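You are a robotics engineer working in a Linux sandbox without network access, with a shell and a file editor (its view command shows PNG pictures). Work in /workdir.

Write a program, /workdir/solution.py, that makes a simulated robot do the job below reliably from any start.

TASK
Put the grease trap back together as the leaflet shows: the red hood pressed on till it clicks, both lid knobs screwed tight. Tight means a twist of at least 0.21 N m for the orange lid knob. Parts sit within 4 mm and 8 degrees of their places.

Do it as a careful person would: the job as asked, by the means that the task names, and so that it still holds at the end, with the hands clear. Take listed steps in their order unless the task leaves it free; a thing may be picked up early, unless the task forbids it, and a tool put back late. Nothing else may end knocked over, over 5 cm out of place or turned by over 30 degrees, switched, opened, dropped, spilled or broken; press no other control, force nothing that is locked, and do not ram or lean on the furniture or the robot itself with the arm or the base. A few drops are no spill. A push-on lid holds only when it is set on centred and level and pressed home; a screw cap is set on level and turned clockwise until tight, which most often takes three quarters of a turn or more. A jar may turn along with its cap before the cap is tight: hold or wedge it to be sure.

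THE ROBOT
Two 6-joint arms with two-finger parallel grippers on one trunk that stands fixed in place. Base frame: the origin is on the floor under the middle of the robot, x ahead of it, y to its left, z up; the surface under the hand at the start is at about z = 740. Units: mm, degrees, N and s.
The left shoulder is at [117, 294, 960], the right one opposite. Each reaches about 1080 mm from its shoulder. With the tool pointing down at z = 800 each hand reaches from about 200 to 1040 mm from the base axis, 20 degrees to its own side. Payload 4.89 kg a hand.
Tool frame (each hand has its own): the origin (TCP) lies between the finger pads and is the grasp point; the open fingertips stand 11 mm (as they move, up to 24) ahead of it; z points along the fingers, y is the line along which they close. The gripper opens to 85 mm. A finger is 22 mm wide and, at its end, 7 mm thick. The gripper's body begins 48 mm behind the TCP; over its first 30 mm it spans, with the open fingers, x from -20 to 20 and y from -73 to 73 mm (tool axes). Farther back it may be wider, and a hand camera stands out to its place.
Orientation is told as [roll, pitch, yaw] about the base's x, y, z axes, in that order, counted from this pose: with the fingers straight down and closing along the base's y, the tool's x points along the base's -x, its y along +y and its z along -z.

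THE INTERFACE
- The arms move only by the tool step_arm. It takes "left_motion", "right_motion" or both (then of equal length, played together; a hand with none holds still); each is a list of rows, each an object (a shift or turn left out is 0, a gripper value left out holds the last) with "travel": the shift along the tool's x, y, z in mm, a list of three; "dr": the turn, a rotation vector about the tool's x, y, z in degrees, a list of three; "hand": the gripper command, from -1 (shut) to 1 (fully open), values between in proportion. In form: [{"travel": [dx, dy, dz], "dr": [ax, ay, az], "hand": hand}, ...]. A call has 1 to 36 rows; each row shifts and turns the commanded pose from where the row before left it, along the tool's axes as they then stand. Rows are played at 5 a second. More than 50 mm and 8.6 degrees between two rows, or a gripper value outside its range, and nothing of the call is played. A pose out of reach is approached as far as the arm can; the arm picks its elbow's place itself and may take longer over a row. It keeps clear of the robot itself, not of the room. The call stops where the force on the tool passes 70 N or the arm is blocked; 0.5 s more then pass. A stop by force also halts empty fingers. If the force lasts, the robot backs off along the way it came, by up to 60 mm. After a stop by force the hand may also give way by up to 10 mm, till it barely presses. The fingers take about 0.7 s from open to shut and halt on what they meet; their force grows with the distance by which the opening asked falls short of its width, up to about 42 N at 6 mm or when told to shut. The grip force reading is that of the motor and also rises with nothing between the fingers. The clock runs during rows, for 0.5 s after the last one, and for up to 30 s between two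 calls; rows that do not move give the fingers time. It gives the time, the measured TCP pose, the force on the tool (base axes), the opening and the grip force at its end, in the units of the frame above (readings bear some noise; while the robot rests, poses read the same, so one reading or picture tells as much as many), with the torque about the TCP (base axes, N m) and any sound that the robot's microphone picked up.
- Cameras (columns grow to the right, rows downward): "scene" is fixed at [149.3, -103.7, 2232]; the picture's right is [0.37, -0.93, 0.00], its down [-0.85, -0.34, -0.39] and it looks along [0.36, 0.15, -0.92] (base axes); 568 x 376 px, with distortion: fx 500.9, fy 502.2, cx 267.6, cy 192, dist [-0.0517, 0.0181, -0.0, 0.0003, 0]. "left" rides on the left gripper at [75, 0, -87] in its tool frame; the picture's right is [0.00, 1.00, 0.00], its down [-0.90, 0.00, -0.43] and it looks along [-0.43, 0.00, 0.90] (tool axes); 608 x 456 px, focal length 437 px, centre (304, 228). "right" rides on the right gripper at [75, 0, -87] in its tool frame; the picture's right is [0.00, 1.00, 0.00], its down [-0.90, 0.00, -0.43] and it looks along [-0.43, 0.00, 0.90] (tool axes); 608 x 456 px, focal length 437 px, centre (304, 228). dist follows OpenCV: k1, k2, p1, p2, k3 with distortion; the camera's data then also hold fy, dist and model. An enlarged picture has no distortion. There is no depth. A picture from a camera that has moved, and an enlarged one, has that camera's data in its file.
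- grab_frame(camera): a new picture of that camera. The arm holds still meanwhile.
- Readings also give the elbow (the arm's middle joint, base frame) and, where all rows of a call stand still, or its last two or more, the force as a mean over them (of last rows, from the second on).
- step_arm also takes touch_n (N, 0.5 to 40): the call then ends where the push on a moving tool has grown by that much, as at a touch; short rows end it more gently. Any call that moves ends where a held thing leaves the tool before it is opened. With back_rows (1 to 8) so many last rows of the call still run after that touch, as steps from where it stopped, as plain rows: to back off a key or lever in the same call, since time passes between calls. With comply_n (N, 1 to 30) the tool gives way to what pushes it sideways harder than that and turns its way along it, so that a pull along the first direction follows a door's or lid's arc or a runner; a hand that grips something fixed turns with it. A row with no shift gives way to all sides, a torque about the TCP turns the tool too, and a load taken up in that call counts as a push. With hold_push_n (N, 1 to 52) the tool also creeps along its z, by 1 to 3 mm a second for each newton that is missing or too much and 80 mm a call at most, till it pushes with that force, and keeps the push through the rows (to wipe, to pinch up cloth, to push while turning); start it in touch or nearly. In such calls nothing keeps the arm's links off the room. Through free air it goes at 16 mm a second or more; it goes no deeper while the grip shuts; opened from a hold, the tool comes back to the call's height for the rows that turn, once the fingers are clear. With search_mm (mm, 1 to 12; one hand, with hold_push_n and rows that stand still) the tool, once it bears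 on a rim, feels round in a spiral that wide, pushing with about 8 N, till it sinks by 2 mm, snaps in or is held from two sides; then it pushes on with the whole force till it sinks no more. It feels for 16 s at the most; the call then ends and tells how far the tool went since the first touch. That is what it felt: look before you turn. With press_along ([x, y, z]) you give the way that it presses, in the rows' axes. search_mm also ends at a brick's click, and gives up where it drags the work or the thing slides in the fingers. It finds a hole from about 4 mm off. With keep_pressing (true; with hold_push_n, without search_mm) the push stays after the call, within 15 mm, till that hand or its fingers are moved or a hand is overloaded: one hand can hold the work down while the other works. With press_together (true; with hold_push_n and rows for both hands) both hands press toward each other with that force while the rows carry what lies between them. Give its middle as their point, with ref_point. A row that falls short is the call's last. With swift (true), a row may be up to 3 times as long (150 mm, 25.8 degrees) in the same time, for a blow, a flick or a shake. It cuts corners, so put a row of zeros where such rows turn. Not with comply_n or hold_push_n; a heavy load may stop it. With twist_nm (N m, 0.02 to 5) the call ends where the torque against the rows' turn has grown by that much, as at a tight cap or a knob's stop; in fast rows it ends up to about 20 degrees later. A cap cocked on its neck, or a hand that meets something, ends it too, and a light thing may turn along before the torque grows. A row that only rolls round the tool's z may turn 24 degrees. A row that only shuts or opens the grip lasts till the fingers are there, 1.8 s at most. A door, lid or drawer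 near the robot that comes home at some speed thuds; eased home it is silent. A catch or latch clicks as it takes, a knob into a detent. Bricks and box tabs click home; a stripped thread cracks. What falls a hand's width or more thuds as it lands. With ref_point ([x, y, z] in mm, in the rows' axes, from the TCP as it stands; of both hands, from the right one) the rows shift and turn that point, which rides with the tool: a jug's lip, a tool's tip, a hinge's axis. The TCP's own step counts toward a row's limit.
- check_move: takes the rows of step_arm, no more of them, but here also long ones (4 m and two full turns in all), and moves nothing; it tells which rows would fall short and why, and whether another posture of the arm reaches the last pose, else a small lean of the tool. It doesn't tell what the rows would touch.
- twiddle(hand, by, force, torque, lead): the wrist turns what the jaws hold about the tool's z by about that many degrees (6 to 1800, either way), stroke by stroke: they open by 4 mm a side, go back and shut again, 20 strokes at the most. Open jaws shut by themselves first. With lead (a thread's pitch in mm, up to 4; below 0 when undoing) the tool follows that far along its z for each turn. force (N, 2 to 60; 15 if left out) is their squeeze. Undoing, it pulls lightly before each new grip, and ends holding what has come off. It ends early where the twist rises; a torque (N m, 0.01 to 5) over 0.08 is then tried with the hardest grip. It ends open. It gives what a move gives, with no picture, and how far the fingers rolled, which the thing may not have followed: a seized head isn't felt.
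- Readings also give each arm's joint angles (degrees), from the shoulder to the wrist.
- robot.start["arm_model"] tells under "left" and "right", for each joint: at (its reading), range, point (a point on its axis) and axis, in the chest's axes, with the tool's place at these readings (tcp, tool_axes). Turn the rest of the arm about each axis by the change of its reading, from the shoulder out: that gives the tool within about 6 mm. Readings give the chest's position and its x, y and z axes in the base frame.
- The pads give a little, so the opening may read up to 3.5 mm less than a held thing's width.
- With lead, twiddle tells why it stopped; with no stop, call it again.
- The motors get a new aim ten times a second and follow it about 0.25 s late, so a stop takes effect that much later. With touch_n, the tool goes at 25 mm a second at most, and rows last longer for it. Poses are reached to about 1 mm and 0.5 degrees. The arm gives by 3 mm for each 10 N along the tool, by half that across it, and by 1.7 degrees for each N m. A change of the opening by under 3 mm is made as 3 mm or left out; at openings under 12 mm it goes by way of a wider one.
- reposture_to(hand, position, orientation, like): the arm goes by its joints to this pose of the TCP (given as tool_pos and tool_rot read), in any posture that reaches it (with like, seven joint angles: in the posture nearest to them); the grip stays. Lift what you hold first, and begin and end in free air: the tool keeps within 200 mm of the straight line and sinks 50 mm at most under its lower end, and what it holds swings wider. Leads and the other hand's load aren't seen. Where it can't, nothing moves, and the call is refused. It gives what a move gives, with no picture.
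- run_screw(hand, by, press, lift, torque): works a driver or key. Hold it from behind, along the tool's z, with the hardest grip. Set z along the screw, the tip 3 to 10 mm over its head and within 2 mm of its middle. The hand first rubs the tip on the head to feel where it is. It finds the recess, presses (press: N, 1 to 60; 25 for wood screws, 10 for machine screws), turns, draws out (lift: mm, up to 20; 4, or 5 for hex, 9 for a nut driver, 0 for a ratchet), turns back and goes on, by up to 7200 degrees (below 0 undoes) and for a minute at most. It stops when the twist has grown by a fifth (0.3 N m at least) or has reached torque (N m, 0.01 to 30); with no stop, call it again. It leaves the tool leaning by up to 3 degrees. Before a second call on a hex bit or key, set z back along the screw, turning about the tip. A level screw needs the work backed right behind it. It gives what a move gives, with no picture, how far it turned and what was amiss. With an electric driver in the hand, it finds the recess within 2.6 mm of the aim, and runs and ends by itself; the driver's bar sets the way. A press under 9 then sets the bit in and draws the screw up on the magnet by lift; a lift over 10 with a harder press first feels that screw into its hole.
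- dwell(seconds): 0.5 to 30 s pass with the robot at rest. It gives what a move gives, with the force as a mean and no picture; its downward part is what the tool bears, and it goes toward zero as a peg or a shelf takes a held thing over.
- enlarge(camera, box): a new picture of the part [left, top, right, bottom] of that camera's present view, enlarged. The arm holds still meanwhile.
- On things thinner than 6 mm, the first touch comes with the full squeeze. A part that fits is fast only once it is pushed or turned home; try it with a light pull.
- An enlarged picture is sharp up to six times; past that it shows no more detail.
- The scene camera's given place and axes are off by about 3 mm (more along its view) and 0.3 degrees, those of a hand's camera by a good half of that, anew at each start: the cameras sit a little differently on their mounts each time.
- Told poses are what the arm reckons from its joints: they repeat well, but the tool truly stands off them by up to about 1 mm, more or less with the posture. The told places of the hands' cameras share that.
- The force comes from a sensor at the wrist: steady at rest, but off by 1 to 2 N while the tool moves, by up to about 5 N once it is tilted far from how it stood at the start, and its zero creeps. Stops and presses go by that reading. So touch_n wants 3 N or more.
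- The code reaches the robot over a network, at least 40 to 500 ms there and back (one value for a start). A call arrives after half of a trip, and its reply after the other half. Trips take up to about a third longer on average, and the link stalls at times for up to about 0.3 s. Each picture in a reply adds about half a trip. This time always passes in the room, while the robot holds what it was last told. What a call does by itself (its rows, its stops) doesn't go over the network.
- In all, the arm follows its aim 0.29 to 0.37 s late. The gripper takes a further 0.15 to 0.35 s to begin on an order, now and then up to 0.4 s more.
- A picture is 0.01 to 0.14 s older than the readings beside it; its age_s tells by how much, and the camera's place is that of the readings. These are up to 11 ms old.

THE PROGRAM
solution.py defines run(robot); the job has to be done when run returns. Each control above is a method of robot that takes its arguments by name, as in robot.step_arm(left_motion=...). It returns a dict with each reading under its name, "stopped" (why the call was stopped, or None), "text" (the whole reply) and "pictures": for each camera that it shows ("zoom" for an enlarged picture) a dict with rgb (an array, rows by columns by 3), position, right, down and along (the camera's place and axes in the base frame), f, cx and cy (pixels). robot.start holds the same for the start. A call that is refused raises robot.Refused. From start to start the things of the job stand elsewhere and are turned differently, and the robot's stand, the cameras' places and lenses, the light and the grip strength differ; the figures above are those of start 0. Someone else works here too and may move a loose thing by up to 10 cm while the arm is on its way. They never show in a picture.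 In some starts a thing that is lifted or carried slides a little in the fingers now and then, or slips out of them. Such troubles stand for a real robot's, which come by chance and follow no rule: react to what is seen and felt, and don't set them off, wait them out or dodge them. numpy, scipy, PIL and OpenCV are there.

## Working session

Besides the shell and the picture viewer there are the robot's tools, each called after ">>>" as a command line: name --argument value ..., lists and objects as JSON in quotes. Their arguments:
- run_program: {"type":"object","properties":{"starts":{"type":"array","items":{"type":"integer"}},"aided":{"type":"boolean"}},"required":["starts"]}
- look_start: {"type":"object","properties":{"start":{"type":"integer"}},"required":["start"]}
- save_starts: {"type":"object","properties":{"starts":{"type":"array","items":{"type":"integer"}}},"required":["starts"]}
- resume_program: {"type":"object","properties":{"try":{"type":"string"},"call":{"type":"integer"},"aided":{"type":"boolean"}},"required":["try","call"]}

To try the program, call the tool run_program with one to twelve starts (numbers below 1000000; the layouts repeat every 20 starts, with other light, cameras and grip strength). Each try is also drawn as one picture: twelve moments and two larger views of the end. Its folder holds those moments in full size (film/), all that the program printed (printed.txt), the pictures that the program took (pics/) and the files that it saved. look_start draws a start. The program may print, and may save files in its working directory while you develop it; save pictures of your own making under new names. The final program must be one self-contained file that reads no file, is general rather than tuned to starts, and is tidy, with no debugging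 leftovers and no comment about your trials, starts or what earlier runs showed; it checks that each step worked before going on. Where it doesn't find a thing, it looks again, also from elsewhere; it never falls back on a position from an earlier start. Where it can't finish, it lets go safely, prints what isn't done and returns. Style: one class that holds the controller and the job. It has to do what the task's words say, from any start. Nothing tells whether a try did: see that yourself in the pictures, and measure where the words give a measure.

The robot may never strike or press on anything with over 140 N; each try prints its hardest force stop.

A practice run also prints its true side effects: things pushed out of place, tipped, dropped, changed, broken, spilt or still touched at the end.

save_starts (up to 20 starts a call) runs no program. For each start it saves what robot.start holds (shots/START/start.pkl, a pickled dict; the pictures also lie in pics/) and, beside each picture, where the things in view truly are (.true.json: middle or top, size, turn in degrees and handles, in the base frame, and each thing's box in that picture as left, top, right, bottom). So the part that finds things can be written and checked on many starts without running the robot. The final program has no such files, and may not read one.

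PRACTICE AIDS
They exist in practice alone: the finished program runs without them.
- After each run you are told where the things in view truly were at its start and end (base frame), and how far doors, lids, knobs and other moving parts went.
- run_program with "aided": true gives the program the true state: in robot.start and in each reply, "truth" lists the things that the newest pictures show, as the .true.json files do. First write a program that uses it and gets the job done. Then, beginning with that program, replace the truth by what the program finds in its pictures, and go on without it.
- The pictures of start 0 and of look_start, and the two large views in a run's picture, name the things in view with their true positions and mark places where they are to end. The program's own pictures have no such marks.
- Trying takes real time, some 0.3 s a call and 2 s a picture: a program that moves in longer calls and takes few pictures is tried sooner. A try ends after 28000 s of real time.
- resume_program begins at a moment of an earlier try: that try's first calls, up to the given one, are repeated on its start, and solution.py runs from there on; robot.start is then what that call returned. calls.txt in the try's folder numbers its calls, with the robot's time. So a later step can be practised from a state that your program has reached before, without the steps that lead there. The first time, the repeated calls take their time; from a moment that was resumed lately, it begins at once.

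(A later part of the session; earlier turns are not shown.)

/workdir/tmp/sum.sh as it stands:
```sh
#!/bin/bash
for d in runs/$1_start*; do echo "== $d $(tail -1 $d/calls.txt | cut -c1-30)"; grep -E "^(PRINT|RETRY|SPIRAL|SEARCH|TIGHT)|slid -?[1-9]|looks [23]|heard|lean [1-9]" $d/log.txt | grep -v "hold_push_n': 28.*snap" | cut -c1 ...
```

```bash
cd /workdir; cat src/a_shapes.py src/b_vision.py
```

```text
"""Puts the grease trap back together in the leaflet's order: standpipe, hood,
the two plates, basket, lid and the two lid knobs.

Things are found by fitting their known edges to the pictures of the hand cameras.
Units are mm, degrees, N and N m; a pose is a 4x4 matrix. A thing's own frame lies
in the middle of its underside, with x along its length (the trap's x points to its
outlet) and y along the line on which the fingers close.
"""
import itertools
from contextlib import suppress
from types import SimpleNamespace

import cv2
import numpy as np
from numpy.linalg import inv, norm
from scipy.spatial.transform import Rotation

TABLE = 740.0
HANDS = ("left", "right")
UP = np.array([0.0, 0.0, 1.0])


# ---------------------------------------------------------------- poses

def rigid(position=(0, 0, 0), turn=(0, 0, 0)):
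    """A pose from a position and a rotation vector."""
    pose = np.eye(4)
    pose[:3, :3] = Rotation.from_rotvec(turn, degrees=True).as_matrix()
    pose[:3, 3] = position
    return pose


def upright(position=(0, 0, 0), yaw=0.0):
    return rigid(position, (0, 0, yaw))


def pointing_down(position=(0, 0, 0), yaw=0.0, lean=0.0):
    """A tool pose; the camera faces along yaw, and lean swings the fingertips that way."""
    return upright(position, yaw) @ rigid(turn=(0, 180 - lean, 0))


def raised(pose, height):
    return rigid(height * UP) @ pose


def apply(pose, points):
    return np.asarray(points) @ pose[:3, :3].T + pose[:3, 3]


def turn_of(pose):
    return Rotation.from_matrix(pose[:3, :3]).as_rotvec(degrees=True)


def yaw_of(pose):
    return np.degrees(np.arctan2(-pose[0, 1], pose[1, 1]))


def lean_of(pose):
    return -np.degrees(np.arcsin(pose[2, 0]))


def wrap(angle, period=360.0):
    return (angle + period / 2) % period - period / 2


def apart(a, b):
    """The level distance between two poses."""
    return norm(a[:2, 3] - b[:2, 3])


def nearest_way(pose, like, is_round=False):
    """The pose of a thing that is alike both ways round, or all round, turned to be nearest to like."""
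    turn = yaw_of(like) - yaw_of(pose)
    return pose @ upright(yaw=turn if is_round else turn - wrap(turn, 180))


def centred(held):
    """A part's pose in the tool frame once the pads have closed on it."""
    pitch = np.degrees(np.arctan2(held[0, 2], held[2, 2]))
    return rigid(held[:3, 3] * (1, 0, 1), (0, pitch, 0))


# ---------------------------------------------------------------- shapes
# An edge sample is a row: point, tangent, the normals of its two faces, and whether
# it also shows where both faces are in view.

def box(half_x, half_y, low, high, x=0.0, y=0.0):
    return np.array([[x - half_x, y - half_y, low], [x + half_x, y + half_y, high]], float)


def corners(solid):
    return np.array(list(itertools.product(*solid.T)))


def line(a, b, normal_1=UP, normal_2=UP, crease=True):
    a, b = np.array(a, float), np.array(b, float)
    length = norm(b - a)
    count = int(np.clip(length / 6, 5, 24))
    along = (np.arange(count)[:, None] + 1) / (count + 1)
    rest = np.r_[(b - a) / length, normal_1, normal_2, crease]
    return np.c_[a + along * (b - a), np.tile(rest, (count, 1))]


def loop(half_x, half_y, z):
    """A rectangle on a top face."""
    ends = [(-half_x, -half_y, z), (half_x, -half_y, z), (half_x, half_y, z), (-half_x, half_y, z)]
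    return np.vstack([line(ends[i - 1], ends[i]) for i in range(4)])


def block(solid, crease=True):
    """The edges of a box, save the very short ones."""
    edges, unit = [], np.eye(3)
    for axis, side_1, side_2 in itertools.product(range(3), (0, 1), (0, 1)):
        i, j = (axis + 1) % 3, (axis + 2) % 3
        ends = solid.copy()
        ends[:, i], ends[:, j] = solid[side_1, i], solid[side_2, j]
        if norm(ends[1] - ends[0]) >= 4 and (crease or axis < 2):
            edges.append(line(*ends, unit[i] * (2 * side_1 - 1), unit[j] * (2 * side_2 - 1), crease))
    return np.vstack(edges)


def ring(radius, z, x=0.0, on_side=False):
    """A circle on a top face, or round the side of a cylinder."""
    angle = np.linspace(0, 2 * np.pi, int(np.clip(3 * radius, 16, 60)), endpoint=False)
    out = np.c_[np.cos(angle), np.sin(angle), 0 * angle]
    normal = out if on_side else np.tile(UP, (len(angle), 1))
    return np.c_[radius * out + (x, 0, z), np.cross(UP, out), normal, normal, np.ones(len(angle))]


def shape(name, solids, edges, level, marks, colour=None, hides=True, **more):
    """level is the height of the outline that is searched for; marks are points of known colour."""
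    return SimpleNamespace(name=name, solids=np.array(solids), edges=np.vstack(edges), level=level,
                           marks=marks, colour=colour, top=max(solid[1, 2] for solid in solids),
                           screens=np.array(solids if hides else []).reshape(-1, 2, 3), **more)


def screened(thing, pose, others):
    """The thing at a pose, partly hidden by others: pairs of thing and pose, all square to it."""
    boxes = [np.sort(apply(inv(pose) @ at, solid), axis=0) for other, at in others for solid in other.solids]
    return SimpleNamespace(**{**vars(thing), "screens": np.array([*thing.screens, *boxes])})


def part(name, colour, solids, edges, level, marks, width, tips, seat, entry,
         is_round=False, foot=0.0, margin=24.0):
    """width: between the fingers; tips: height of the fingertips on the part; margin: extra
    opening to take it; foot: height at which it is stored; seat: its pose in the trap;
    entry: height in the trap at which it starts to go in."""
    return shape(name, solids, edges, level, {colour: marks[:, :3]}, colour, not is_round,
                 width=width, tips=tips, seat=seat, entry=entry, is_round=is_round, foot=foot,
                 margin=margin)


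def plate(name, colour, height, slot):
    sheet, tab = box(79.6, 2, 0, height - 1), box(24.7, 5.8, height - 19, height - 0.5)
    return part(name, colour, [sheet, tab], [block(sheet), block(tab)], height - 1,
                line((-70, 0, height - 1), (70, 0, height - 1)), width=12, tips=height - 18,
                seat=upright((slot, 0, 4), 90), entry=RIM, foot=6)


RIM, STUD_X, STUD_TOP, LID_TOP, SPIGOT_X = 135.0, 147.0, 155.0, 139.0, 90.0
SLOTS = {"yellow": -34.0, "blue": 46.0}
THREAD_PITCH = 1.25

WALLS = [box(129, 1.5, 0, RIM, y=s * 82.5) for s in (-1, 1)] + [box(1.5, 84, 0, RIM, x=s * 127.5) for s in (-1, 1)]
FLANGE = [box(162, 7, RIM - 2, RIM, y=s * 88) for s in (-1, 1)] + [box(18, 95, RIM - 2, RIM, x=s * 144) for s in (-1, 1)]
STUDS = [box(4, 4, RIM, STUD_TOP, x=s * STUD_X) for s in (-1, 1)]
GUIDES = [box(6.9, 4.5, 60, 129, x=x, y=s * 76.5) for x in SLOTS.values() for s in (-1, 1)]
TRAP = shape("trap", WALLS + FLANGE + STUDS,
             [loop(126, 81, RIM - 0.3), loop(162, 94.8, RIM - 0.3), ring(12.3, 62.3, SPIGOT_X)]
             + [line((x, y, 125), (x, y, 75)) for guide in GUIDES for x in guide[:, 0]
                for y in guide[:, 1] if abs(y) < 75],
             RIM, {colour: np.array([(x + side, y, z) for side in (-5, 5) for y in (-74, 74) for z in (110, 120)])
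                   for colour, x in SLOTS.items()}, is_round=False, foot=0.0)
STUD = shape("stud", [box(4, 4, 0, 16)], [ring(3.1, 16)], 16, {"bright": ring(1.5, 16)[:, :3]},
             "bright", hides=False, is_round=True)

PIPE = part("standpipe", "bright", [box(20, 20, 0, 58)],
            [ring(20, 57.8), ring(17, 57.8), ring(23.3, 0, on_side=True), ring(23.3, 15.3, on_side=True)],
            58, ring(18.5, 58), width=40, tips=32, seat=upright((SPIGOT_X, 0, 44)), entry=62,
            is_round=True)
HOOD = part("hood", "red", [box(24, 24, 0, 26)],
            [ring(23.9, 25.2), ring(24.9, 0.3, on_side=True), ring(24.9, 13.6, on_side=True)],
            25, ring(16, 26), width=50, tips=3, seat=upright((SPIGOT_X, 0, 92)), entry=102,
            is_round=True, margin=20)
BAFFLE = plate("blue baffle", "blue", 127, SLOTS["blue"])
WEIR = plate("yellow weir plate", "yellow", 109, SLOTS["yellow"])
BASKET = part("basket", "green", [box(77, 40, 0, 56), box(76.6, 6.9, 90, 103.3)],
              [block(box(77, 40, 0, 56)), block(box(76.6, 6.9, 90, 103.3))], 103,
              line((-70, 0, 104), (70, 0, 104)), width=14, tips=85, seat=upright((-83.7, 0, 22), 90), entry=RIM)
LID = part("lid", "dark", [box(162, 95, 0, 4), box(49, 9, 24, 37)],
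           [block(box(162, 95, 0, 4), crease=False), loop(48.9, 8.5, 37.5)]
           + [ring(4.7, 4, s * STUD_X) for s in (-1, 1)],
           4, loop(110, 65, 4), width=18, tips=19, seat=upright((0, 0, RIM)), entry=STUD_TOP)
KNOB = part("lid knob", "orange", [box(15, 15, 0, 17)],
            [ring(15.6, 17), ring(4.4, 16.3), ring(15.7, 5.5, on_side=True)], 17, ring(10, 17),
            width=32, tips=4, seat=upright((0, 0, LID_TOP + 4.5)), entry=STUD_TOP, is_round=True)
PARTS = (PIPE, HOOD, BAFFLE, WEIR, BASKET, LID, KNOB)
STAND = np.array([box(76, 45, 0, 32)])
FINGER_HALF_WIDTH = 11.0


def fingertip(width):
    """How far the fingertips stand ahead of the TCP at an opening."""
    return 24.7 - 57.2 * (1 - np.sqrt(1 - (width / 114.3 - 0.094) ** 2))


def finger_boxes(width):
    """The fingers and their links, in the tool frame."""
    tip, gap = fingertip(width), width / 2
    sizes = [(11.5, 0, 8, tip - 40, tip + 0.5), (13, 4, 17, tip - 50, tip - 8),
             (16, 0, 28, tip - 60, tip - 32), (20, 10, 40, -60, tip - 44)]
    return [box(x, (far - near) / 2, low, high, y=s * (gap + (near + far) / 2))
            for x, near, far, low, high in sizes for s in (-1, 1)]


def hand_points(width):
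    """Points over the outside of the fingers, the gripper's body and the camera."""
    body = [box(20, 70, -78, -48), box(42, 60, -150, -78), box(25, 25, -115, -66, x=75)]
    grids = [np.meshgrid(*[np.linspace(a, b, 2 + int((b - a) / 25)) for a, b in solid.T])
             for solid in finger_boxes(width) + body]
    return np.vstack([np.reshape(grid, (3, -1)).T for grid in grids])


def grasp_of(thing, lean):
    """The tool's pose in a part's frame as it holds that part."""
    middle = thing.tips + min(8.0, 0.4 * (thing.top - thing.tips)) + 5 * np.sin(np.radians(abs(lean)))
    beyond = (middle - thing.tips - FINGER_HALF_WIDTH * np.sin(np.radians(abs(lean)))) / np.cos(np.radians(lean))
    return pointing_down((0, 0, middle), 0, lean) @ rigid((0, 0, beyond - fingertip(thing.width)))


def hover_height(thing):
    """How far over its seat a part hangs clear of the trap."""
    return max(thing.entry, RIM) + 10 - thing.seat[2, 3]


def clearance(points, obstacles):
    """The least distance from the points to the obstacles, which are pairs of pose and boxes."""
    least = np.inf
    for pose, solids in obstacles:
        local = apply(inv(pose), points)[:, None]
        outside = np.maximum(np.maximum(solids[:, 0] - local, local - solids[:, 1]), 0)
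        least = min(least, norm(outside, axis=2).min())
    return least


# ---------------------------------------------------------------- seeing

HUES = {"red": (-20, 12), "orange": (13, 33), "yellow": (36, 64), "green": (85, 170), "blue": (195, 245)}

# How far a fit may stray from its first guess: x, y, z and the turns about them, in the thing's frame.
STANDING = (30, 30, 0.4, 0.03, 0.03, 20)
NEARLY_KNOWN = (3, 3, 0.4, 0.03, 0.03, 1.5)
ANY_HEIGHT = (30, 30, 5, 0.03, 0.03, 20)
IN_HAND = (1.0, 0.5, 1.5, 0.1, 0.1, 0.2)
SLIDING = (0.05, 0.2, 1.5, 0.05, 0.05, 0.1)
CAMERA_PLAY = (2, 2, 2, 0.25, 0.25, 0.25)


def make_view(picture, camera, covers):
    """A picture made ready for measuring; covers are the point sets of things that block the view."""
    rgb = picture["rgb"].astype(np.float32)
    view = SimpleNamespace(image=cv2.GaussianBlur(rgb, (0, 0), 0.8), pose=camera, f=picture["f"],
                           centre=np.array([picture["cx"], picture["cy"]]) - 0.5)
    view.usable = np.zeros(rgb.shape[:2], np.uint8)
    view.usable[3:-3, 3:-3] = 1
    hide(view, covers)
    hue, saturation, value = cv2.split(cv2.cvtColor(view.image / 255, cv2.COLOR_RGB2HSV))
    hue = (hue + 60) % 360 - 60
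    view.colours = {name: (hue > low) & (hue < high) & (value > 0.08)
                    & (saturation > (0.35 if name in ("green", "blue") else 0.5))
                    for name, (low, high) in HUES.items()}
    span = np.ones((int(view.f / 40) | 1,) * 2, np.uint8)
    view.colours["bright"] = (saturation < 0.4) & (value > 1.06 * cv2.morphologyEx(value, cv2.MORPH_OPEN, span))
    view.colours["dark"] = (saturation < 0.4) & (value < 0.65 * np.percentile(value[view.usable > 0], 90))
    return view


def hide(view, covers):
    for points in covers:
        hull = cv2.convexHull(np.clip(project(view, points), -9999, 9999).round().astype(np.int32))
        cv2.fillConvexPoly(view.usable, hull, 0)


def project(view, points):
    local = apply(inv(view.pose), points)
    return view.f * local[:, :2] / np.maximum(local[:, 2:], 1) + view.centre


def lookup(mask, pixels):
    """The mask's values at these pixels; False outside the picture."""
    column, row = pixels.round().astype(int).T
    inside = (column >= 0) & (column < mask.shape[1]) & (row >= 0) & (row < mask.shape[0])
    return inside & (mask[row * inside, column * inside] > 0)


def in_sight(view, thing, pose, points):
    """Which of the thing's points neither its own boxes nor the hand hide."""
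    ray = (apply(inv(pose), view.pose[:3, 3]) - points)[:, None] + 1e-9
    low = (thing.screens[:, 0] + 0.6 - points[:, None]) / ray
    high = (thing.screens[:, 1] - 0.6 - points[:, None]) / ray
    enters, leaves = np.minimum(low, high).max(axis=2), np.maximum(low, high).min(axis=2)
    hidden = ((enters < leaves) & (leaves > 0)).any(axis=1)
    return ~hidden & lookup(view.usable, project(view, apply(pose, points)))


def visible_edges(view, thing, pose):
    edges = thing.edges
    to_eye = apply(inv(pose), view.pose[:3, 3]) - edges[:, :3]
    first, second = ((edges[:, k:k + 3] * to_eye).sum(axis=1) > 0 for k in (6, 9))
    edges = edges[(first ^ second) | (first & (edges[:, 12] > 0))]
    return edges[in_sight(view, thing, pose, edges[:, :3])]


def match_edges(view, pose, edges, span):
    """For each edge sample: its normal in the picture, how far along it the picture's edge
    lies, and whether there is one within the span (pixels)."""
    pixels = project(view, apply(pose, edges[:, :3]))
    tangent = project(view, apply(pose, edges[:, :3] + 0.1 * edges[:, 3:6])) - pixels
    tangent /= norm(tangent, axis=1, keepdims=True) + 1e-9
    normal = tangent[:, ::-1] * (-1, 1)
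    steps = np.arange(-span - 1, span + 1.1, 0.5)
    grid = pixels[:, None] + steps[:, None] * normal[:, None]
    profile = sum(cv2.remap(view.image, (grid + side * tangent[:, None]).astype(np.float32), None,
                            cv2.INTER_LINEAR, borderMode=cv2.BORDER_REPLICATE) for side in (-2, 0, 2)) / 3
    slope = norm(profile[:, 2:] - profile[:, :-2], axis=2)
    before, here, after, steps = slope[:, :-2], slope[:, 1:-1], slope[:, 2:], steps[2:-2]
    peaks = ((here > before) & (here >= after) & (here > 3)) * np.sqrt(here) * np.exp(-(steps / span) ** 2)
    best = np.arange(len(edges)), peaks.argmax(axis=1)
    bend = np.minimum(before[best] - 2 * here[best] + after[best], -1e-6)
    return normal, steps[best[1]] + np.clip(0.25 * (before[best] - after[best]) / bend, -0.3, 0.3), peaks[best] > 0


def fit(thing, guess, views, play, spans=(8, 5, 3, 2, 1.5), camera_play=None):
    """Moves a thing from its guessed pose till its edges lie on those of the views. With
    camera_play the camera's seat on the hand is fitted too, and the views are put right.
    Gives the pose, the share of the edges that were found, and the camera's shift."""
    play = np.r_[play, camera_play or np.full(6, 1e-4)]
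    if thing.is_round:
        play[5] = 1e-4
    state, cameras, support = np.zeros(12), [view.pose for view in views], 0.0
    pose, shift = guess, np.eye(4)
    for span in np.repeat(spans, 2):
        matrix, vector, hits = np.diag(play ** -2.0), -state * play ** -2.0, []
        for view in views:
            edges = visible_edges(view, thing, pose)
            if len(edges) < 8:
                continue
            normal, miss, found = match_edges(view, pose, edges, span)
            to_camera = inv(view.pose) @ pose
            seen = apply(to_camera, edges[:, :3])
            pull = np.c_[normal, -(normal * seen[:, :2]).sum(axis=1) / seen[:, 2]] * view.f / seen[:, 2:]
            local = pull @ to_camera[:3, :3]
            rows = np.c_[local, np.radians(np.cross(edges[:, :3], local)), -pull, -np.radians(np.cross(seen, pull))]
            weight = found / (1 + (3 * miss / span) ** 2) * min(1.0, 120 / len(edges)) * 4 / span ** 2
            matrix += rows.T @ (rows * weight[:, None])
            vector += rows.T @ (miss * weight)
            hits.extend(found & (abs(miss) < 1.2))
        if not hits:
            break
        state += np.linalg.solve(matrix, vector)
        pose, support = guess @ rigid(state[:3], state[3:6]), np.mean(hits)
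        if camera_play:
            shift = rigid(state[6:9], state[9:])
            for view, camera in zip(views, cameras):
                view.pose = camera @ shift
    return SimpleNamespace(pose=pose, support=support, shift=shift)


def paint_share(view, thing, pose):
    """The share of a thing's marks in view that have their colour."""
    hits = []
    for colour, points in thing.marks.items():
        points = points[in_sight(view, thing, pose, points)]
        near = cv2.dilate(view.colours[colour].astype(np.uint8), np.ones((3, 3), np.uint8))
        hits.extend(lookup(near, project(view, apply(pose, points))))
    return np.mean(hits) if len(hits) > 3 else 0.0


def rate(view, thing, result):
    """A fit's score, by its edges and its colours, and its pose."""
    return result.support * paint_share(view, thing, result.pose), result.pose


def edge_field(view, thing, origin, size, cell):
    """The picture laid flat on the level of origin, as the doubled direction of its edges."""
    to_camera = inv(view.pose)
    lens = np.array([[view.f, 0, view.centre[0]], [0, view.f, view.centre[1]], [0, 0, 1]])
    warp = lens @ np.c_[to_camera[:3, :2] * cell, apply(to_camera, origin)]

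    def flat(image):
        return cv2.warpPerspective(image, warp, (size, size), flags=cv2.INTER_LINEAR | cv2.WARP_INVERSE_MAP)

    gate = cv2.erode(flat(view.usable), np.ones((5, 5), np.uint8))
    if thing.colour:
        gate &= flat(cv2.dilate(view.colours[thing.colour].astype(np.uint8), np.ones((9, 9), np.uint8)))
    image = flat(cv2.GaussianBlur(view.image, (0, 0), cell / 3))
    dx, dy = (cv2.Sobel(image, -1, *order, scale=1 / 8) for order in ((1, 0), (0, 1)))
    xx, yy, xy = (cv2.GaussianBlur((a * b).sum(axis=2), (0, 0), 1.0) for a, b in ((dx, dx), (dy, dy), (dx, dy)))
    return np.dstack([yy - xx, -2 * xy]) * (gate / (xx + yy + 20))[..., None].astype(np.float32)


def outline_places(view, thing, floor, middle, radius, count):
    """The poses within a square round middle at which the thing's outline best matches the picture."""
    outline = thing.edges[(abs(thing.edges[:, 2] - thing.level) < 1.5) & (thing.edges[:, 5] == 0)]
    extent = norm(outline[:, :2], axis=1).max()
    cell = float(np.clip(extent / 40, min(1.5, extent / 8), 3.0))
    half, reach = int(extent / cell) + 2, int(radius / cell)
    origin = np.r_[middle[:2] - (half + reach) * cell, floor + thing.level]
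    field = edge_field(view, thing, origin, 2 * (half + reach) + 1, cell)
    if not field.any():
        return []
    left, top, width, height = cv2.boundingRect(field.any(axis=2).astype(np.uint8))
    left, top = max(0, left - half), max(0, top - half)
    field = field[top:top + height + 2 * half + 1, left:left + width + 2 * half + 1]
    if min(field.shape[:2]) <= 2 * half:
        return []
    best, best_yaw = -1.0, 0.0
    for yaw in [0] if thing.is_round else range(0, 180, 3):
        spin = upright(yaw=yaw)
        column, row = (apply(spin, outline[:, :3])[:, :2] / cell + half).round().astype(int).T
        angle = 2 * np.arctan2(*apply(spin, outline[:, 3:6])[:, 1::-1].T)
        template = np.zeros((2 * half + 1, 2 * half + 1, 2), np.float32)
        np.add.at(template, (row, column), np.c_[np.cos(angle), np.sin(angle)] / len(outline))
        score = cv2.matchTemplate(field, template, cv2.TM_CCORR)
        best_yaw, best = np.where(score > best, yaw, best_yaw), np.maximum(score, best)
    places = []
    for _ in range(count):
        _, score, _, (column, row) = cv2.minMaxLoc(best)
        if score < 0.25:
            break
        position = origin[:2] + (np.array([column + left, row + top]) + half) * cell
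        places.append(upright((*position, floor), best_yaw[row, column]))
        cv2.circle(best, (column, row), int(min(20, extent) / cell), -1.0, -1)
    return places


def find(view, thing, floor, near=None, radius=130):
    """The thing's likely poses in a view, standing at the height floor: pairs of score and pose, best first."""
    if near is None:
        axis, eye = view.pose[:3, 2], view.pose[:3, 3]
        middle, radius = eye + axis * (floor - eye[2]) / axis[2], eye[2] - floor
    else:
        middle = near[:3, 3]
    found = []
    for place in outline_places(view, thing, floor, middle, radius, 8):
        place = max((place, place @ upright(yaw=180)), key=lambda pose: paint_share(view, thing, pose))
        if paint_share(view, thing, place) > 0.2:
            found.append(rate(view, thing, fit(thing, place, [view], STANDING, (5, 3, 2))))
    return sorted(found, key=lambda pair: -pair[0])
```

```bash
cd /workdir; cat src/c_arm.py src/z_dev.py tmp/dev.py tmp/ed.py; tmp/sum.sh 017
```

```text
# ---------------------------------------------------------------- the arms

SIDE = {"left": 1, "right": -1}
CAMERA = rigid((75, 0, -87), (0, -25.5, 0)) @ upright(yaw=90)
MAX_STRETCH, MAX_ROLL = 808.0, 160.0
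CLEAR_HEIGHT = TABLE + 190
OPEN, SHUT, LET_GO = 85.0, 0.0, 8.0


def shoulder(hand):
    return np.array([60.0, 420.0 * SIDE[hand], 960.0])


def posture(hand, pose):
    """How far the arm is stretched at a tool pose, and how far its last joint is rolled."""
    wrist = pose[:3, 3] - 242 * pose[:3, 2] - shoulder(hand)
    heading = np.arctan2(wrist[1], wrist[0]) + SIDE[hand] * np.arcsin(134 / max(134, norm(wrist[:2])))
    ahead = np.array([np.cos(heading), np.sin(heading), 0])
    link = np.cross(pose[:3, 2], np.cross(UP, ahead))
    end = wrist - 100 * link / norm(link)
    return np.hypot(end @ ahead, end[2]), wrap(yaw_of(pose) - np.degrees(heading))


def within_reach(hand, pose):
    """The pose, drawn toward the shoulder as far as need be."""
    inward = (shoulder(hand) - pose[:3, 3]) * (1, 1, 0)
    while (excess := posture(hand, pose)[0] - MAX_STRETCH) > 0:
        pose = rigid(inward / norm(inward) * (excess + 0.1)) @ pose
    return pose


def lookout(hand, bearing, distance, lean=0.0, height=380.0):
    """A pose high over the table; the bearing counts toward the hand's own side."""
    yaw = bearing * SIDE[hand]
    position = apply(upright(shoulder(hand), yaw), (distance, 0, 0))
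    return pointing_down((*position[:2], TABLE + height), yaw, lean)


def viewpoint(hand, pose, height, back=0.0, roll=0.0):
    """A tool pose over a place on the table, drawn back toward the shoulder."""
    way = pose[:3, 3] - shoulder(hand)
    yaw = np.degrees(np.arctan2(way[1], way[0]))
    position = apply(upright((*pose[:2, 3], TABLE), yaw), (-back, 0, height))
    return pointing_down(position, yaw + roll)


def between(start, goal, step, degrees=8.0):
    """Evenly spaced poses after start, up to goal."""
    shift, turn = goal[:3, 3] - start[:3, 3], turn_of(inv(start) @ goal)
    count = int(np.ceil(max(norm(shift) / step, norm(turn) / degrees) - 1e-6))
    return [rigid(shift * k / count) @ start @ rigid(turn=turn * k / count) for k in range(1, count + 1)]


def sweep(hand, start, goal, step):
    """Like between, but turning the way round that the last joint allows."""
    rolled = posture(hand, goal)[1] - posture(hand, start)[1]
    turn = rolled + wrap(yaw_of(goal) - yaw_of(start) - rolled)
    middle = pointing_down((start[:3, 3] + goal[:3, 3]) / 2, yaw_of(start) + turn / 2,
                           (lean_of(start) + lean_of(goal)) / 2)
    return between(start, middle, step) + between(middle, goal, step)


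def arrival(start, goal):
    """A path that ends with a turn of the wrist, whose last joint ignores very small orders."""
    aside = upright(goal[:3, 3], 3) @ rigid(-goal[:3, 3]) @ goal
    return between(start, aside, 20) + between(aside, goal, 20, 1.5)


def effort(hand, pose, needed_rise, wanted_rise):
    """How awkward a pose is for an arm that has to rise from it; infinite if it can't."""
    stretch, roll = posture(hand, pose)
    if abs(roll) > MAX_ROLL or max(stretch, posture(hand, raised(pose, needed_rise))[0]) > MAX_STRETCH:
        return np.inf
    lifted = posture(hand, raised(pose, wanted_rise))[0]
    return (roll / 90) ** 2 + max(0, lifted - 740) / 40 + max(0, lifted - MAX_STRETCH) / 4


import pickle, time, traceback
TN={'trap':'steel grease trap','standpipe':'white standpipe','hood':'red pipe hood','blue baffle':'blue baffle','yellow weir plate':'yellow weir plate','basket':'green strainer basket','lid':'grey trap lid','lid knob':'orange lid knob'}
np.set_printoptions(suppress=True,precision=1,linewidth=200)
_print=print
def log(*a): _print(*a,file=open('log.txt','a'))
def print(*a): log('PRINT',*a); _print(*a)
def six(T): return np.r_[T[:3,3],turn_of(T)]
class Spy:
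    def __init__(s,r): s.r=r; s.start=r.start; s.Refused=r.Refused; s.n=0; s.truth=None
    def __getattr__(s,k):
        def f(**a):
            s.n+=1; o=getattr(s.r,k)(**a); s.truth=o.get('truth') or s.truth
            if k not in('grab_frame','enlarge'):
                h='left' if 'left_motion' in a or a.get('hand')=='left' else 'right'
                ex=[l[:90] for l in o['text'].split('\n') if not l.startswith(('left','right','time','chest'))]
                log('   #%d'%s.n,o['time_s'],h[0],len(a.get(h+'_motion',[])),{x:y for x,y in a.items() if 'motion' not in x and x not in('press_along','ref_point')},o[h+'_tool_pos'],o[h+'_tool_rot'],'F',o[h+'_force'],o[h+'_wrist_torque'],'w',o[h+'_grip_width'],*ex)
            return o
        return f
class Dev(GreaseTrapJob):
    nv=0; tag=''
    def look(s,hand):
        v=super().look(hand); s.nv+=1
        log('   view',s.nv,s.tag,hand)
        return v
    def true(s,name,near):
        T=s.robot.truth or []
        if isinstance(T,dict): T=T.get('things',[])
        T=[t for t in T if t['name']==TN[name]]
        if not T: return None
        t=min(T,key=lambda t:norm(np.array(t['centre'][:2])-near[:2,3])); return (t['centre'],t['yaw'],t['tilt'],t['foot_top_z'])
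    def survey(s):
        super().survey()
        for it in [s.trap]+s.items: log('survey',it.thing.name,it.pose[:3,3],round(yaw_of(it.pose),1))
    def candidates(s,view,item,near=None):
        f=super().candidates(view,item,near)
        if f or near is not None: log('   cand',item.thing.name,[(round(float(a),2),*p[:2,3].round(1).tolist(),round(float(yaw_of(p)),1)) for a,p in f[:3]])
        return f
    def search(s,item): log('SEARCH',item.thing.name); super().search(item)
    def calibrate(s,hand):
        super().calibrate(hand); log('calib',hand,six(s.camera_shift[hand]).round(2).tolist(),s.trap.pose[:3,3],round(yaw_of(s.trap.pose),2))
    def sight_trap(s,view):
        th,off=s.landmark(); r=fit(th,s.trap.pose@off,[view],NEARLY_KNOWN); old=s.trap.pose
        super().sight_trap(view); log('trap',round(r.support,2),s.trap.pose[:3,3],round(yaw_of(s.trap.pose),2),'change',six(inv(old)@s.trap.pose).round(2).tolist())
    def plan(s,item,*a):
        p=super().plan(item,*a); log('PLAN',item.thing.name,p.hand,'lean',round(lean_of(p.grasp)),'cost',round(p.cost,1),'yaws',round(yaw_of(p.source)),round(yaw_of(s.trap.pose@p.target))); return p
    def sight_held(s,view,plan):
        old=plan.held; super().sight_held(view,plan); r=fit(plan.item.thing,view.tool@plan.seen,[view],SLIDING,(2,))
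        log('inhand',plan.thing.name,round(r.support,2),'slid',round((inv(old)@plan.held)[2,3],1),'believed',(view.tool@plan.held)[:3,3],s.true(plan.item.thing.name,view.tool))
    def line_up(s,plan):
        if hasattr(plan,'lined'): log('RETRY',plan.thing.name,'short',round(s.short_of_seat(plan),1))
        plan.lined=1; super().line_up(plan)
    def push_down(s,hand,force,**o):
        if o: log('SPIRAL',s.carrying.thing.name,round(s.short_of_seat(s.carrying),1))
        super().push_down(hand,force,**o)
    def insert(s,plan):
        super().insert(plan); log('inserted',plan.thing.name,round(s.short_of_seat(plan),1),'off',(s.tool(plan.hand)-s.tool_at_seat(plan))[:2,3])
    def sits(s,hand,item,seat):
        n=s.nv; r=super().sits(hand,item,seat); log('sits',item.thing.name,r,'looks',s.nv-n,s.true(item.thing.name,s.tool(hand))); return r
    def twist(s,hand,knob):
        t=super().twist(hand,knob); log('   twist',round(t,2)); s.tw=getattr(s,'tw',[])+[t]; return t
    def screw_knob(s,plan):
        super().screw_knob(plan); log('TIGHT',round(s.tw[-2],2),'after opening',round(s.tw[-1],2),'time',s.readings['time_s'])
class Rec(Dev):
    def look(s,hand):
        real=s.robot.r.grab_frame; box_={}
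        g=Spy.__getattr__(s.robot,'grab_frame')
        def grab(**a): o=g(**a); box_['p']=o['pictures'][hand]; return o
        s.robot.grab_frame=grab
        v=super().look(hand); del s.robot.grab_frame
        st=[f.name for f in traceback.extract_stack()][-5:-1]
        p=box_['p']; h=s.carrying
        pickle.dump(dict(png=cv2.imencode('.png',p['rgb'])[1],f=p['f'],cx=p['cx'],cy=p['cy'],pose=v.pose,tool=v.tool,width=s.width(hand),hand=hand,stack=st,trap=s.trap.pose,
            items=[(i.thing.name,i.pose,i.seat) for i in s.items],hold=h and (h.item.thing.name,getattr(h,'held',None),h.source,getattr(h,'seen',None)),truth=s.robot.truth),open('v%03d.pkl'%s.nv,'wb'))
        return v
EXTRA=None
def run(robot):
    (EXTRA or Rec)(Spy(robot)).run()
import sys,pickle,json,time
G={}
exec(open('src/a_shapes.py').read()+open('src/b_vision.py').read(),globals())
np.set_printoptions(suppress=True,linewidth=200)
TN={'trap':'steel grease trap','standpipe':'white standpipe','hood':'red pipe hood','blue baffle':'blue baffle','yellow weir plate':'yellow weir plate','basket':'green strainer basket','lid':'grey trap lid','lid knob':'orange lid knob'}
def campose(p):
    T=np.eye(4); T[:3,:3]=np.array([p['right'],p['down'],p['along']]).T; T[:3,3]=p['position']; return T
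def truth(i):
    a={}
    for h in('left','right','scene'):
        for t in json.load(open(f'shots/{i%20}/pics/000_{h}.true.json'))['things']: a[(t['name'],*t['centre'])]=t
    return list(a.values())
def draw(view,items=(),mask=True):
    im=view.image[:,:,::-1].astype(np.uint8).copy()
    if mask: cv2.drawContours(im,cv2.findContours(view.usable,cv2.RETR_LIST,cv2.CHAIN_APPROX_SIMPLE)[0],-1,(255,0,255),1)
    for th,pose in items:
        for u in project(view,apply(pose,visible_edges(view,th,pose)[:,:3])): cv2.circle(im,tuple((u*16).astype(int)),14,(255,255,0),-1,cv2.LINE_AA,4)
    return im
def mont(ims,cols,sc=1):
    ims=list(ims)
    while len(ims)%cols: ims.append(ims[0]*0)
    cv2.imwrite('tmp/m.png',cv2.resize(np.vstack([np.hstack(ims[i:i+cols]) for i in range(0,len(ims),cols)]),None,fx=sc,fy=sc,interpolation=cv2.INTER_AREA))
exec(open('src/c_arm.py').read(),globals())
import glob,os
THING={t.name:t for t in PARTS+(TRAP,)}
def loadv(f):
    d=SimpleNamespace(**pickle.load(open(f,'rb'))); d.file=f; d.rgb=cv2.imdecode(d.png,1)
    return d
def mk(d):
    v=make_view(dict(rgb=d.rgb,f=d.f,cx=d.cx,cy=d.cy),d.pose,[apply(d.tool,corners(b)) for b in finger_boxes(d.width)]); v.tool=d.tool; return v
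def views(pat,where=None):
    for f in sorted(glob.glob(pat+'/v[0-9]*.pkl')):
        d=loadv(f)
        if where is None or where in d.stack: yield d
def crop(v,pt,r=60,z=3,items=()):
    u=project(v,[pt])[0]; M=np.array([[z,0,z*(r-u[0])],[0,z,z*(r-u[1])]],float)
    im=cv2.warpAffine(v.image[:,:,::-1].astype(np.uint8),M,(2*r*z,2*r*z),flags=cv2.INTER_CUBIC)
    for th,pose in items:
        for q in project(v,apply(pose,visible_edges(v,th,pose)[:,:3])): cv2.circle(im,tuple(((M@[*q,1])*16).astype(int)),16,(255,0,255),-1,cv2.LINE_AA,4)
    return im
A,B,C,D,Z=['/workdir/src/'+x for x in('a_shapes.py','b_vision.py','c_arm.py','d_job.py','z_dev.py')]
def sub(f,a,b,n=1):
    s=open(f).read(); assert a in s,(f,a); open(f,'w').write(s.replace(a,b) if n==0 else s.replace(a,b,n))
def cut(f,a,b,new):
    s=open(f).read(); i=s.index(a); j=s.index(b,i+1) if b else len(s); open(f,'w').write(s[:i]+new+s[j:])
== runs/017_start1 299 721.7 s step_arm
SEARCH blue baffle
SEARCH yellow weir plate
SPIRAL hood 9.3
inhand blue baffle 0.69 slid -2.6 believed [713.4  48.3 928. ] ([713.0, 47.0, 994.0], -174.0, 0, [931.0, 1058.0])
PLAN basket left lean 6 cost 6.7 yaws 9 -84
TIGHT 0.42 after opening -0.01 time 492.1
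PLAN lid knob left lean 12 cost 6.3 yaws 30 -14
TIGHT 0.48 after opening 0.0 time 716.4
PRINT The grease trap is back together.
== runs/017_start10 269 778.0 s step_arm
SEARCH hood
SEARCH blue baffle
PLAN standpipe left lean 6 cost 4.4 yaws 0 -96
PRINT Trouble: the standpipe is not where it was.
SEARCH standpipe
inhand blue baffle 0.75 slid 1.5 believed [745.4 -26.8 932.6] ([745.0, -27.0, 994.0], -96.0, 0, [930.0, 1058.0])
PLAN basket left lean 30 cost 18.4 yaws 79 -6
TIGHT 0.44 after opening 0.01 time 579.1
SPIRAL lid knob 10.0
TIGHT 0.44 after opening 0.02 time 772.5
PRINT The grease trap is back together.
== runs/017_start13 123 259.5 s step_arm
SEARCH blue baffle
SEARCH lid knob
PRINT Trouble: the fingers did not close on the standpipe.
PRINT Trouble: the fingers did not close on the standpipe.
PRINT Trouble: the fingers did not close on the standpipe.
PRINT Trouble: the fingers did not close on the standpipe.
PRINT Trouble: the fingers did not close on the standpipe.
PRINT Trouble: the fingers did not close on the standpipe.
PRINT Trouble: the fingers did not close on the standpipe.
PRINT Not done: standpipe, hood, blue baffle, yellow weir plate, basket, lid, lid knob, lid knob
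== runs/017_start4 336 841.0 s step_arm
SEARCH hood
SEARCH lid knob
RETRY blue baffle short 130.3
RETRY blue baffle short 130.2
PRINT Trouble: the blue baffle does not go onto its seat.
RETRY blue baffle short 130.0
RETRY blue baffle short 129.8
sits blue baffle True looks 2 ([580.0, 15.0, 807.0], -155.0, 0, [744.0, 871.0])
RETRY yellow weir plate short 130.2
RETRY yellow weir plate short 130.7
SPIRAL lid knob 10.9
TIGHT 0.5 after opening 0.01 time 656.0
SPIRAL lid knob 10.4
TIGHT 0.4 after opening -0.02 time 835.5
PRINT The grease trap is back together.
== runs/017_start5 348 926.8 s step_arm
SEARCH blue baffle
inhand blue baffle 0.67 slid -3.2 believed [798.2  77.3 743.4] ([798.0, 77.0, 808.0], -16.0, 0, [744.0, 871.0])
inhand yellow weir plate 0.54 slid -5.1 believed [722.1  99.7 924.3] ([721.0, 100.0, 979.0], -17.0, 0, [925.0, 1034.0])
inhand basket 0.85 slid -6.4 believed [674.2 113.9 923.6] ([674.0, 114.0, 976.0], -16.0, 0, [923.0, 1029.0])
inhand lid 0.95 slid -4.3 believed [754.9  91.9 961.9] ([755.0, 92.0, 982.0], -17.0, 0, [963.0, 1001.0])
TIGHT 0.51 after opening 0.01 time 574.6
PLAN lid knob right lean 18 cost 8.2 yaws -10 23
TIGHT 0.49 after opening -0.03 time 920.3
PRINT The grease trap is back together.
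== runs/017_start6 292 798.4 s step_arm
SEARCH blue baffle
SEARCH yellow weir plate
PLAN standpipe left lean 6 cost 4.9 yaws -80 -23
PLAN hood left lean 6 cost 4.7 yaws 10 -23
PLAN blue baffle left lean 6 cost 12.9 yaws -1 -113
PLAN basket left lean 12 cost 8.7 yaws -12 67
TIGHT 0.4 after opening 0.02 time 559.8
PLAN lid knob right lean 6 cost 5.1 yaws -20 17
SPIRAL lid knob 8.6
TIGHT 0.39 after opening -0.03 time 792.7
PRINT The grease trap is back together.
```

```bash
cd /workdir; sed -n 1,90p runs/017_start13/log.txt | cut -c1-220
```

```text
   #1 5.2 r 22 {} [412.2, -716.1, 1118.9] [-0.2, 0.2, -39.9] F [-0.1, 0.2, -1.4] [-0.02, -0.01, 0.0] w 85.1
   #2 10.3 l 22 {} [419.9, 167.7, 1120.7] [-0.3, -10.1, -35.0] F [0.7, 1.1, 0.4] [-0.15, 0.12, -0.04] w 85.1
   view 1  left
   #4 13.3 l 10 {} [497.7, 458.2, 1120.0] [-0.3, -9.8, 4.8] F [0.4, 0.4, 0.4] [-0.06, 0.07, -0.02] w 85.1
   view 2  left
   #6 16.2 l 10 {} [371.1, 731.0, 1120.8] [0.0, -10.4, 44.9] F [0.5, -0.7, -0.5] [0.11, 0.06, 0.02] w 85.1
   view 3  left
   #8 18.0 l 4 {} [411.9, 714.9, 1120.2] [0.1, -0.1, 40.2] F [-0.7, 0.0, 0.2] [-0.01, -0.1, 0.0] w 85.1
   #9 22.0 r 16 {} [420.8, -167.7, 1119.9] [-0.1, -9.9, 35.0] F [-0.4, 1.0, 0.1] [-0.14, -0.07, -0.03] w 85.1
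   view 4  right
   #11 24.9 r 10 {} [498.3, -458.5, 1119.3] [0.0, -10.0, -5.0] F [-0.2, 0.9, -0.7] [-0.12, -0.04, -0.02] w 85.1
   view 5  right
   #13 27.8 r 10 {} [371.7, -730.8, 1119.4] [-0.1, -10.0, -44.9] F [0.4, 1.1, -0.1] [-0.15, 0.06, -0.02] w 85.1
   view 6  right
   cand trap [(0.91, 552.5, 520.7, -38.0)]
   cand standpipe [(0.87, 482.6, 98.7, 0.0), (0.71, 519.2, 193.7, 0.0), (0.56, 484.4, 239.3, -0.0)]
   cand standpipe [(0.58, 815.1, 959.2, 0.0)]
   cand standpipe [(0.75, 481.0, -192.2, 0.0), (0.56, 630.6, -91.2, 0.0), (0.54, 667.4, -142.2, 0.0)]
   cand standpipe [(0.82, 561.0, -221.0, 0.0)]
   cand hood [(0.83, 1139.0, 847.0, 0.0)]
   cand hood [(0.93, 468.1, 355.3, -0.0), (0.52, 461.9, 325.0, 0.0)]
   cand blue baffle [(0.68, 436.6, 713.9, 40.2)]
SEARCH blue baffle
   #15 33.2 r 4 {} [412.1, -715.3, 1118.8] [0.0, -0.1, -39.8] F [-0.9, 0.1, -0.1] [-0.02, -0.12, -0.01] w 85.1
   #16 34.7 l 4 {} [413.0, 695.7, 1083.8] [0.0, 0.0, 37.9] F [0.1, -0.6, 0.8] [0.08, 0.02, 0.01] w 85.1
   view 7  left
   cand blue baffle [(0.89, 436.7, 714.0, 40.1), (0.88, 436.7, 713.9, 40.1)]
   cand yellow weir plate [(0.87, 404.2, 752.2, 40.3), (0.54, 383.5, 734.3, 40.3)]
   cand basket [(0.98, 287.6, 859.8, 171.8), (0.76, 266.2, 862.9, 171.9), (0.71, 246.7, 865.6, 172.0)]
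   cand lid [(0.96, 771.8, 308.3, 46.4), (0.55, 753.3, 288.9, 46.4)]
   cand lid [(0.69, 770.8, 308.9, 46.4)]
   cand lid [(0.93, 766.9, 313.1, 46.8), (0.78, 509.1, 93.1, 135.4)]
   cand lid knob [(0.98, 833.6, 137.1, -0.0)]
   cand lid knob [(1.0, 831.7, 136.7, -0.0), (0.67, 676.5, 836.5, -0.0)]
   cand lid knob [(1.0, 828.3, 142.1, 0.0), (0.8, 817.5, 134.4, 0.0)]
   cand lid knob [(0.67, 676.5, 836.5, -0.0)]
SEARCH lid knob
   #18 42.1 l 10 {} [652.0, 819.5, 995.9] [0.0, 0.3, 34.1] F [0.8, 0.7, 0.7] [-0.11, 0.11, -0.01] w 85.1
   view 8  left
   cand lid knob []
   #20 45.4 l 12 {} [651.8, 819.4, 996.4] [0.0, 0.0, 104.1] F [0.4, -0.4, 1.1] [0.04, 0.06, 0.0] w 85.1
   view 9  left
   cand lid knob []
   #22 50.4 l 20 {} [651.8, 819.2, 996.3] [-0.1, 0.1, -35.9] F [0.4, 0.3, 0.9] [-0.04, 0.05, 0.0] w 85.1
   view 10  left
   cand lid knob []
   #24 55.7 l 22 {} [380.5, 37.2, 1118.8] [0.2, -17.9, -49.9] F [1.3, 1.6, 1.2] [-0.19, 0.23, -0.11] w 85.1
   view 11  left
   #26 58.7 l 10 {} [542.8, 290.9, 1119.5] [-0.1, -18.1, -15.3] F [0.7, 1.1, 0.5] [-0.15, 0.13, -0.06] w 85.1
   view 12  left
   #28 61.7 l 10 {} [528.7, 591.8, 1119.7] [0.1, -18.2, 20.1] F [0.8, -0.5, -0.3] [0.06, 0.11, 0.03] w 85.1
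   view 13  left
   #30 64.7 l 10 {} [346.0, 828.9, 1119.3] [-0.3, -18.0, 55.3] F [0.3, -1.2, -0.1] [0.14, 0.05, 0.05] w 85.1
   view 14  left
   #32 66.9 l 6 {} [412.2, 715.6, 1119.7] [0.1, 0.1, 39.8] F [0.4, 0.7, -0.1] [-0.1, 0.07, 0.01] w 85.1
   #33 71.6 r 20 {} [381.4, -36.5, 1120.4] [-0.1, -18.3, 50.0] F [-0.2, 0.4, -0.3] [-0.06, -0.04, -0.04] w 85.1
   view 15  right
   #35 74.7 r 10 {} [543.0, -291.3, 1120.1] [-0.1, -18.1, 14.8] F [0.1, 2.2, 0.2] [-0.3, 0.01, -0.1] w 85.1
   view 16  right
   #37 77.6 r 10 {} [529.8, -591.3, 1120.2] [0.1, -18.1, -19.9] F [0.4, 1.4, -0.4] [-0.19, 0.05, -0.08] w 85.1
   view 17  right
   #39 80.6 r 10 {} [347.2, -829.8, 1119.6] [0.1, -18.0, -54.9] F [0.4, 1.3, 0.5] [-0.15, 0.07, -0.06] w 85.1
   view 18  right
   #41 82.8 r 6 {} [412.4, -716.1, 1120.6] [-0.1, 0.1, -40.1] F [-0.3, -0.5, -0.5] [0.07, -0.04, -0.01] w 85.1
   #42 87.2 l 18 {} [303.9, 128.5, 1119.4] [0.2, 0.2, -49.9] F [0.5, 0.4, 1.1] [-0.07, 0.09, 0.0] w 85.1
   view 19  left
   #44 89.8 l 8 {} [427.5, 322.4, 1119.6] [0.0, 0.1, -14.9] F [-0.3, -0.6, 0.5] [0.08, -0.04, 0.0] w 85.1
   view 20  left
   #46 92.3 l 8 {} [417.1, 550.1, 1119.0] [0.1, 0.0, 20.1] F [0.3, -0.4, 0.4] [0.05, 0.05, 0.0] w 85.1
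   view 21  left
   #48 94.9 l 8 {} [277.8, 731.4, 1119.4] [-0.4, 0.1, 55.0] F [0.2, -0.4, 0.8] [0.07, 0.03, 0.0] w 85.1
   view 22  left
   cand lid knob [(0.98, 214.7, 771.4, -0.0)]
   #50 97.1 l 6 {} [202.7, 743.3, 995.5] [0.1, -0.2, 66.2] F [0.6, 0.6, 0.6] [-0.08, 0.1, 0.0] w 85.1
   view 23  left
   cand lid knob [(0.98, 215.0, 771.2, -0.0), (0.96, 215.0, 771.2, 0.0)]
survey trap [552.5 520.7 740.5] -38.0
survey standpipe [482.6  98.7 740. ] 0.0
survey hood [468.1 355.3 739.9] -0.0
survey blue baffle [436.7 714.  746. ] 40.1
survey yellow weir plate [404.2 752.2 746. ] 40.3
survey basket [287.6 859.8 740. ] 171.8
survey lid [771.8 308.3 740. ] 46.4
survey lid knob [831.7 136.7 739.9] -0.0
survey lid knob [215.  771.2 739.8] -0.0
PLAN standpipe left lean 0 cost 0.9 yaws -20 -38
   #52 100.3 l 10 {} [386.4, 486.7, 1089.5] [0.0, -0.1, 11.7] F [0.1, 0.7, 0.0] [-0.11, 0.03, 0.0] w 85.1
   view 24  left
   #54 104.8 l 18 {} [553.1, 520.9, 1129.9] [-0.1, 0.0, -103.2] F [-0.3, -0.1, 0.6] [0.0, -0.03, 0.0] w 85.1
   view 25  left
```

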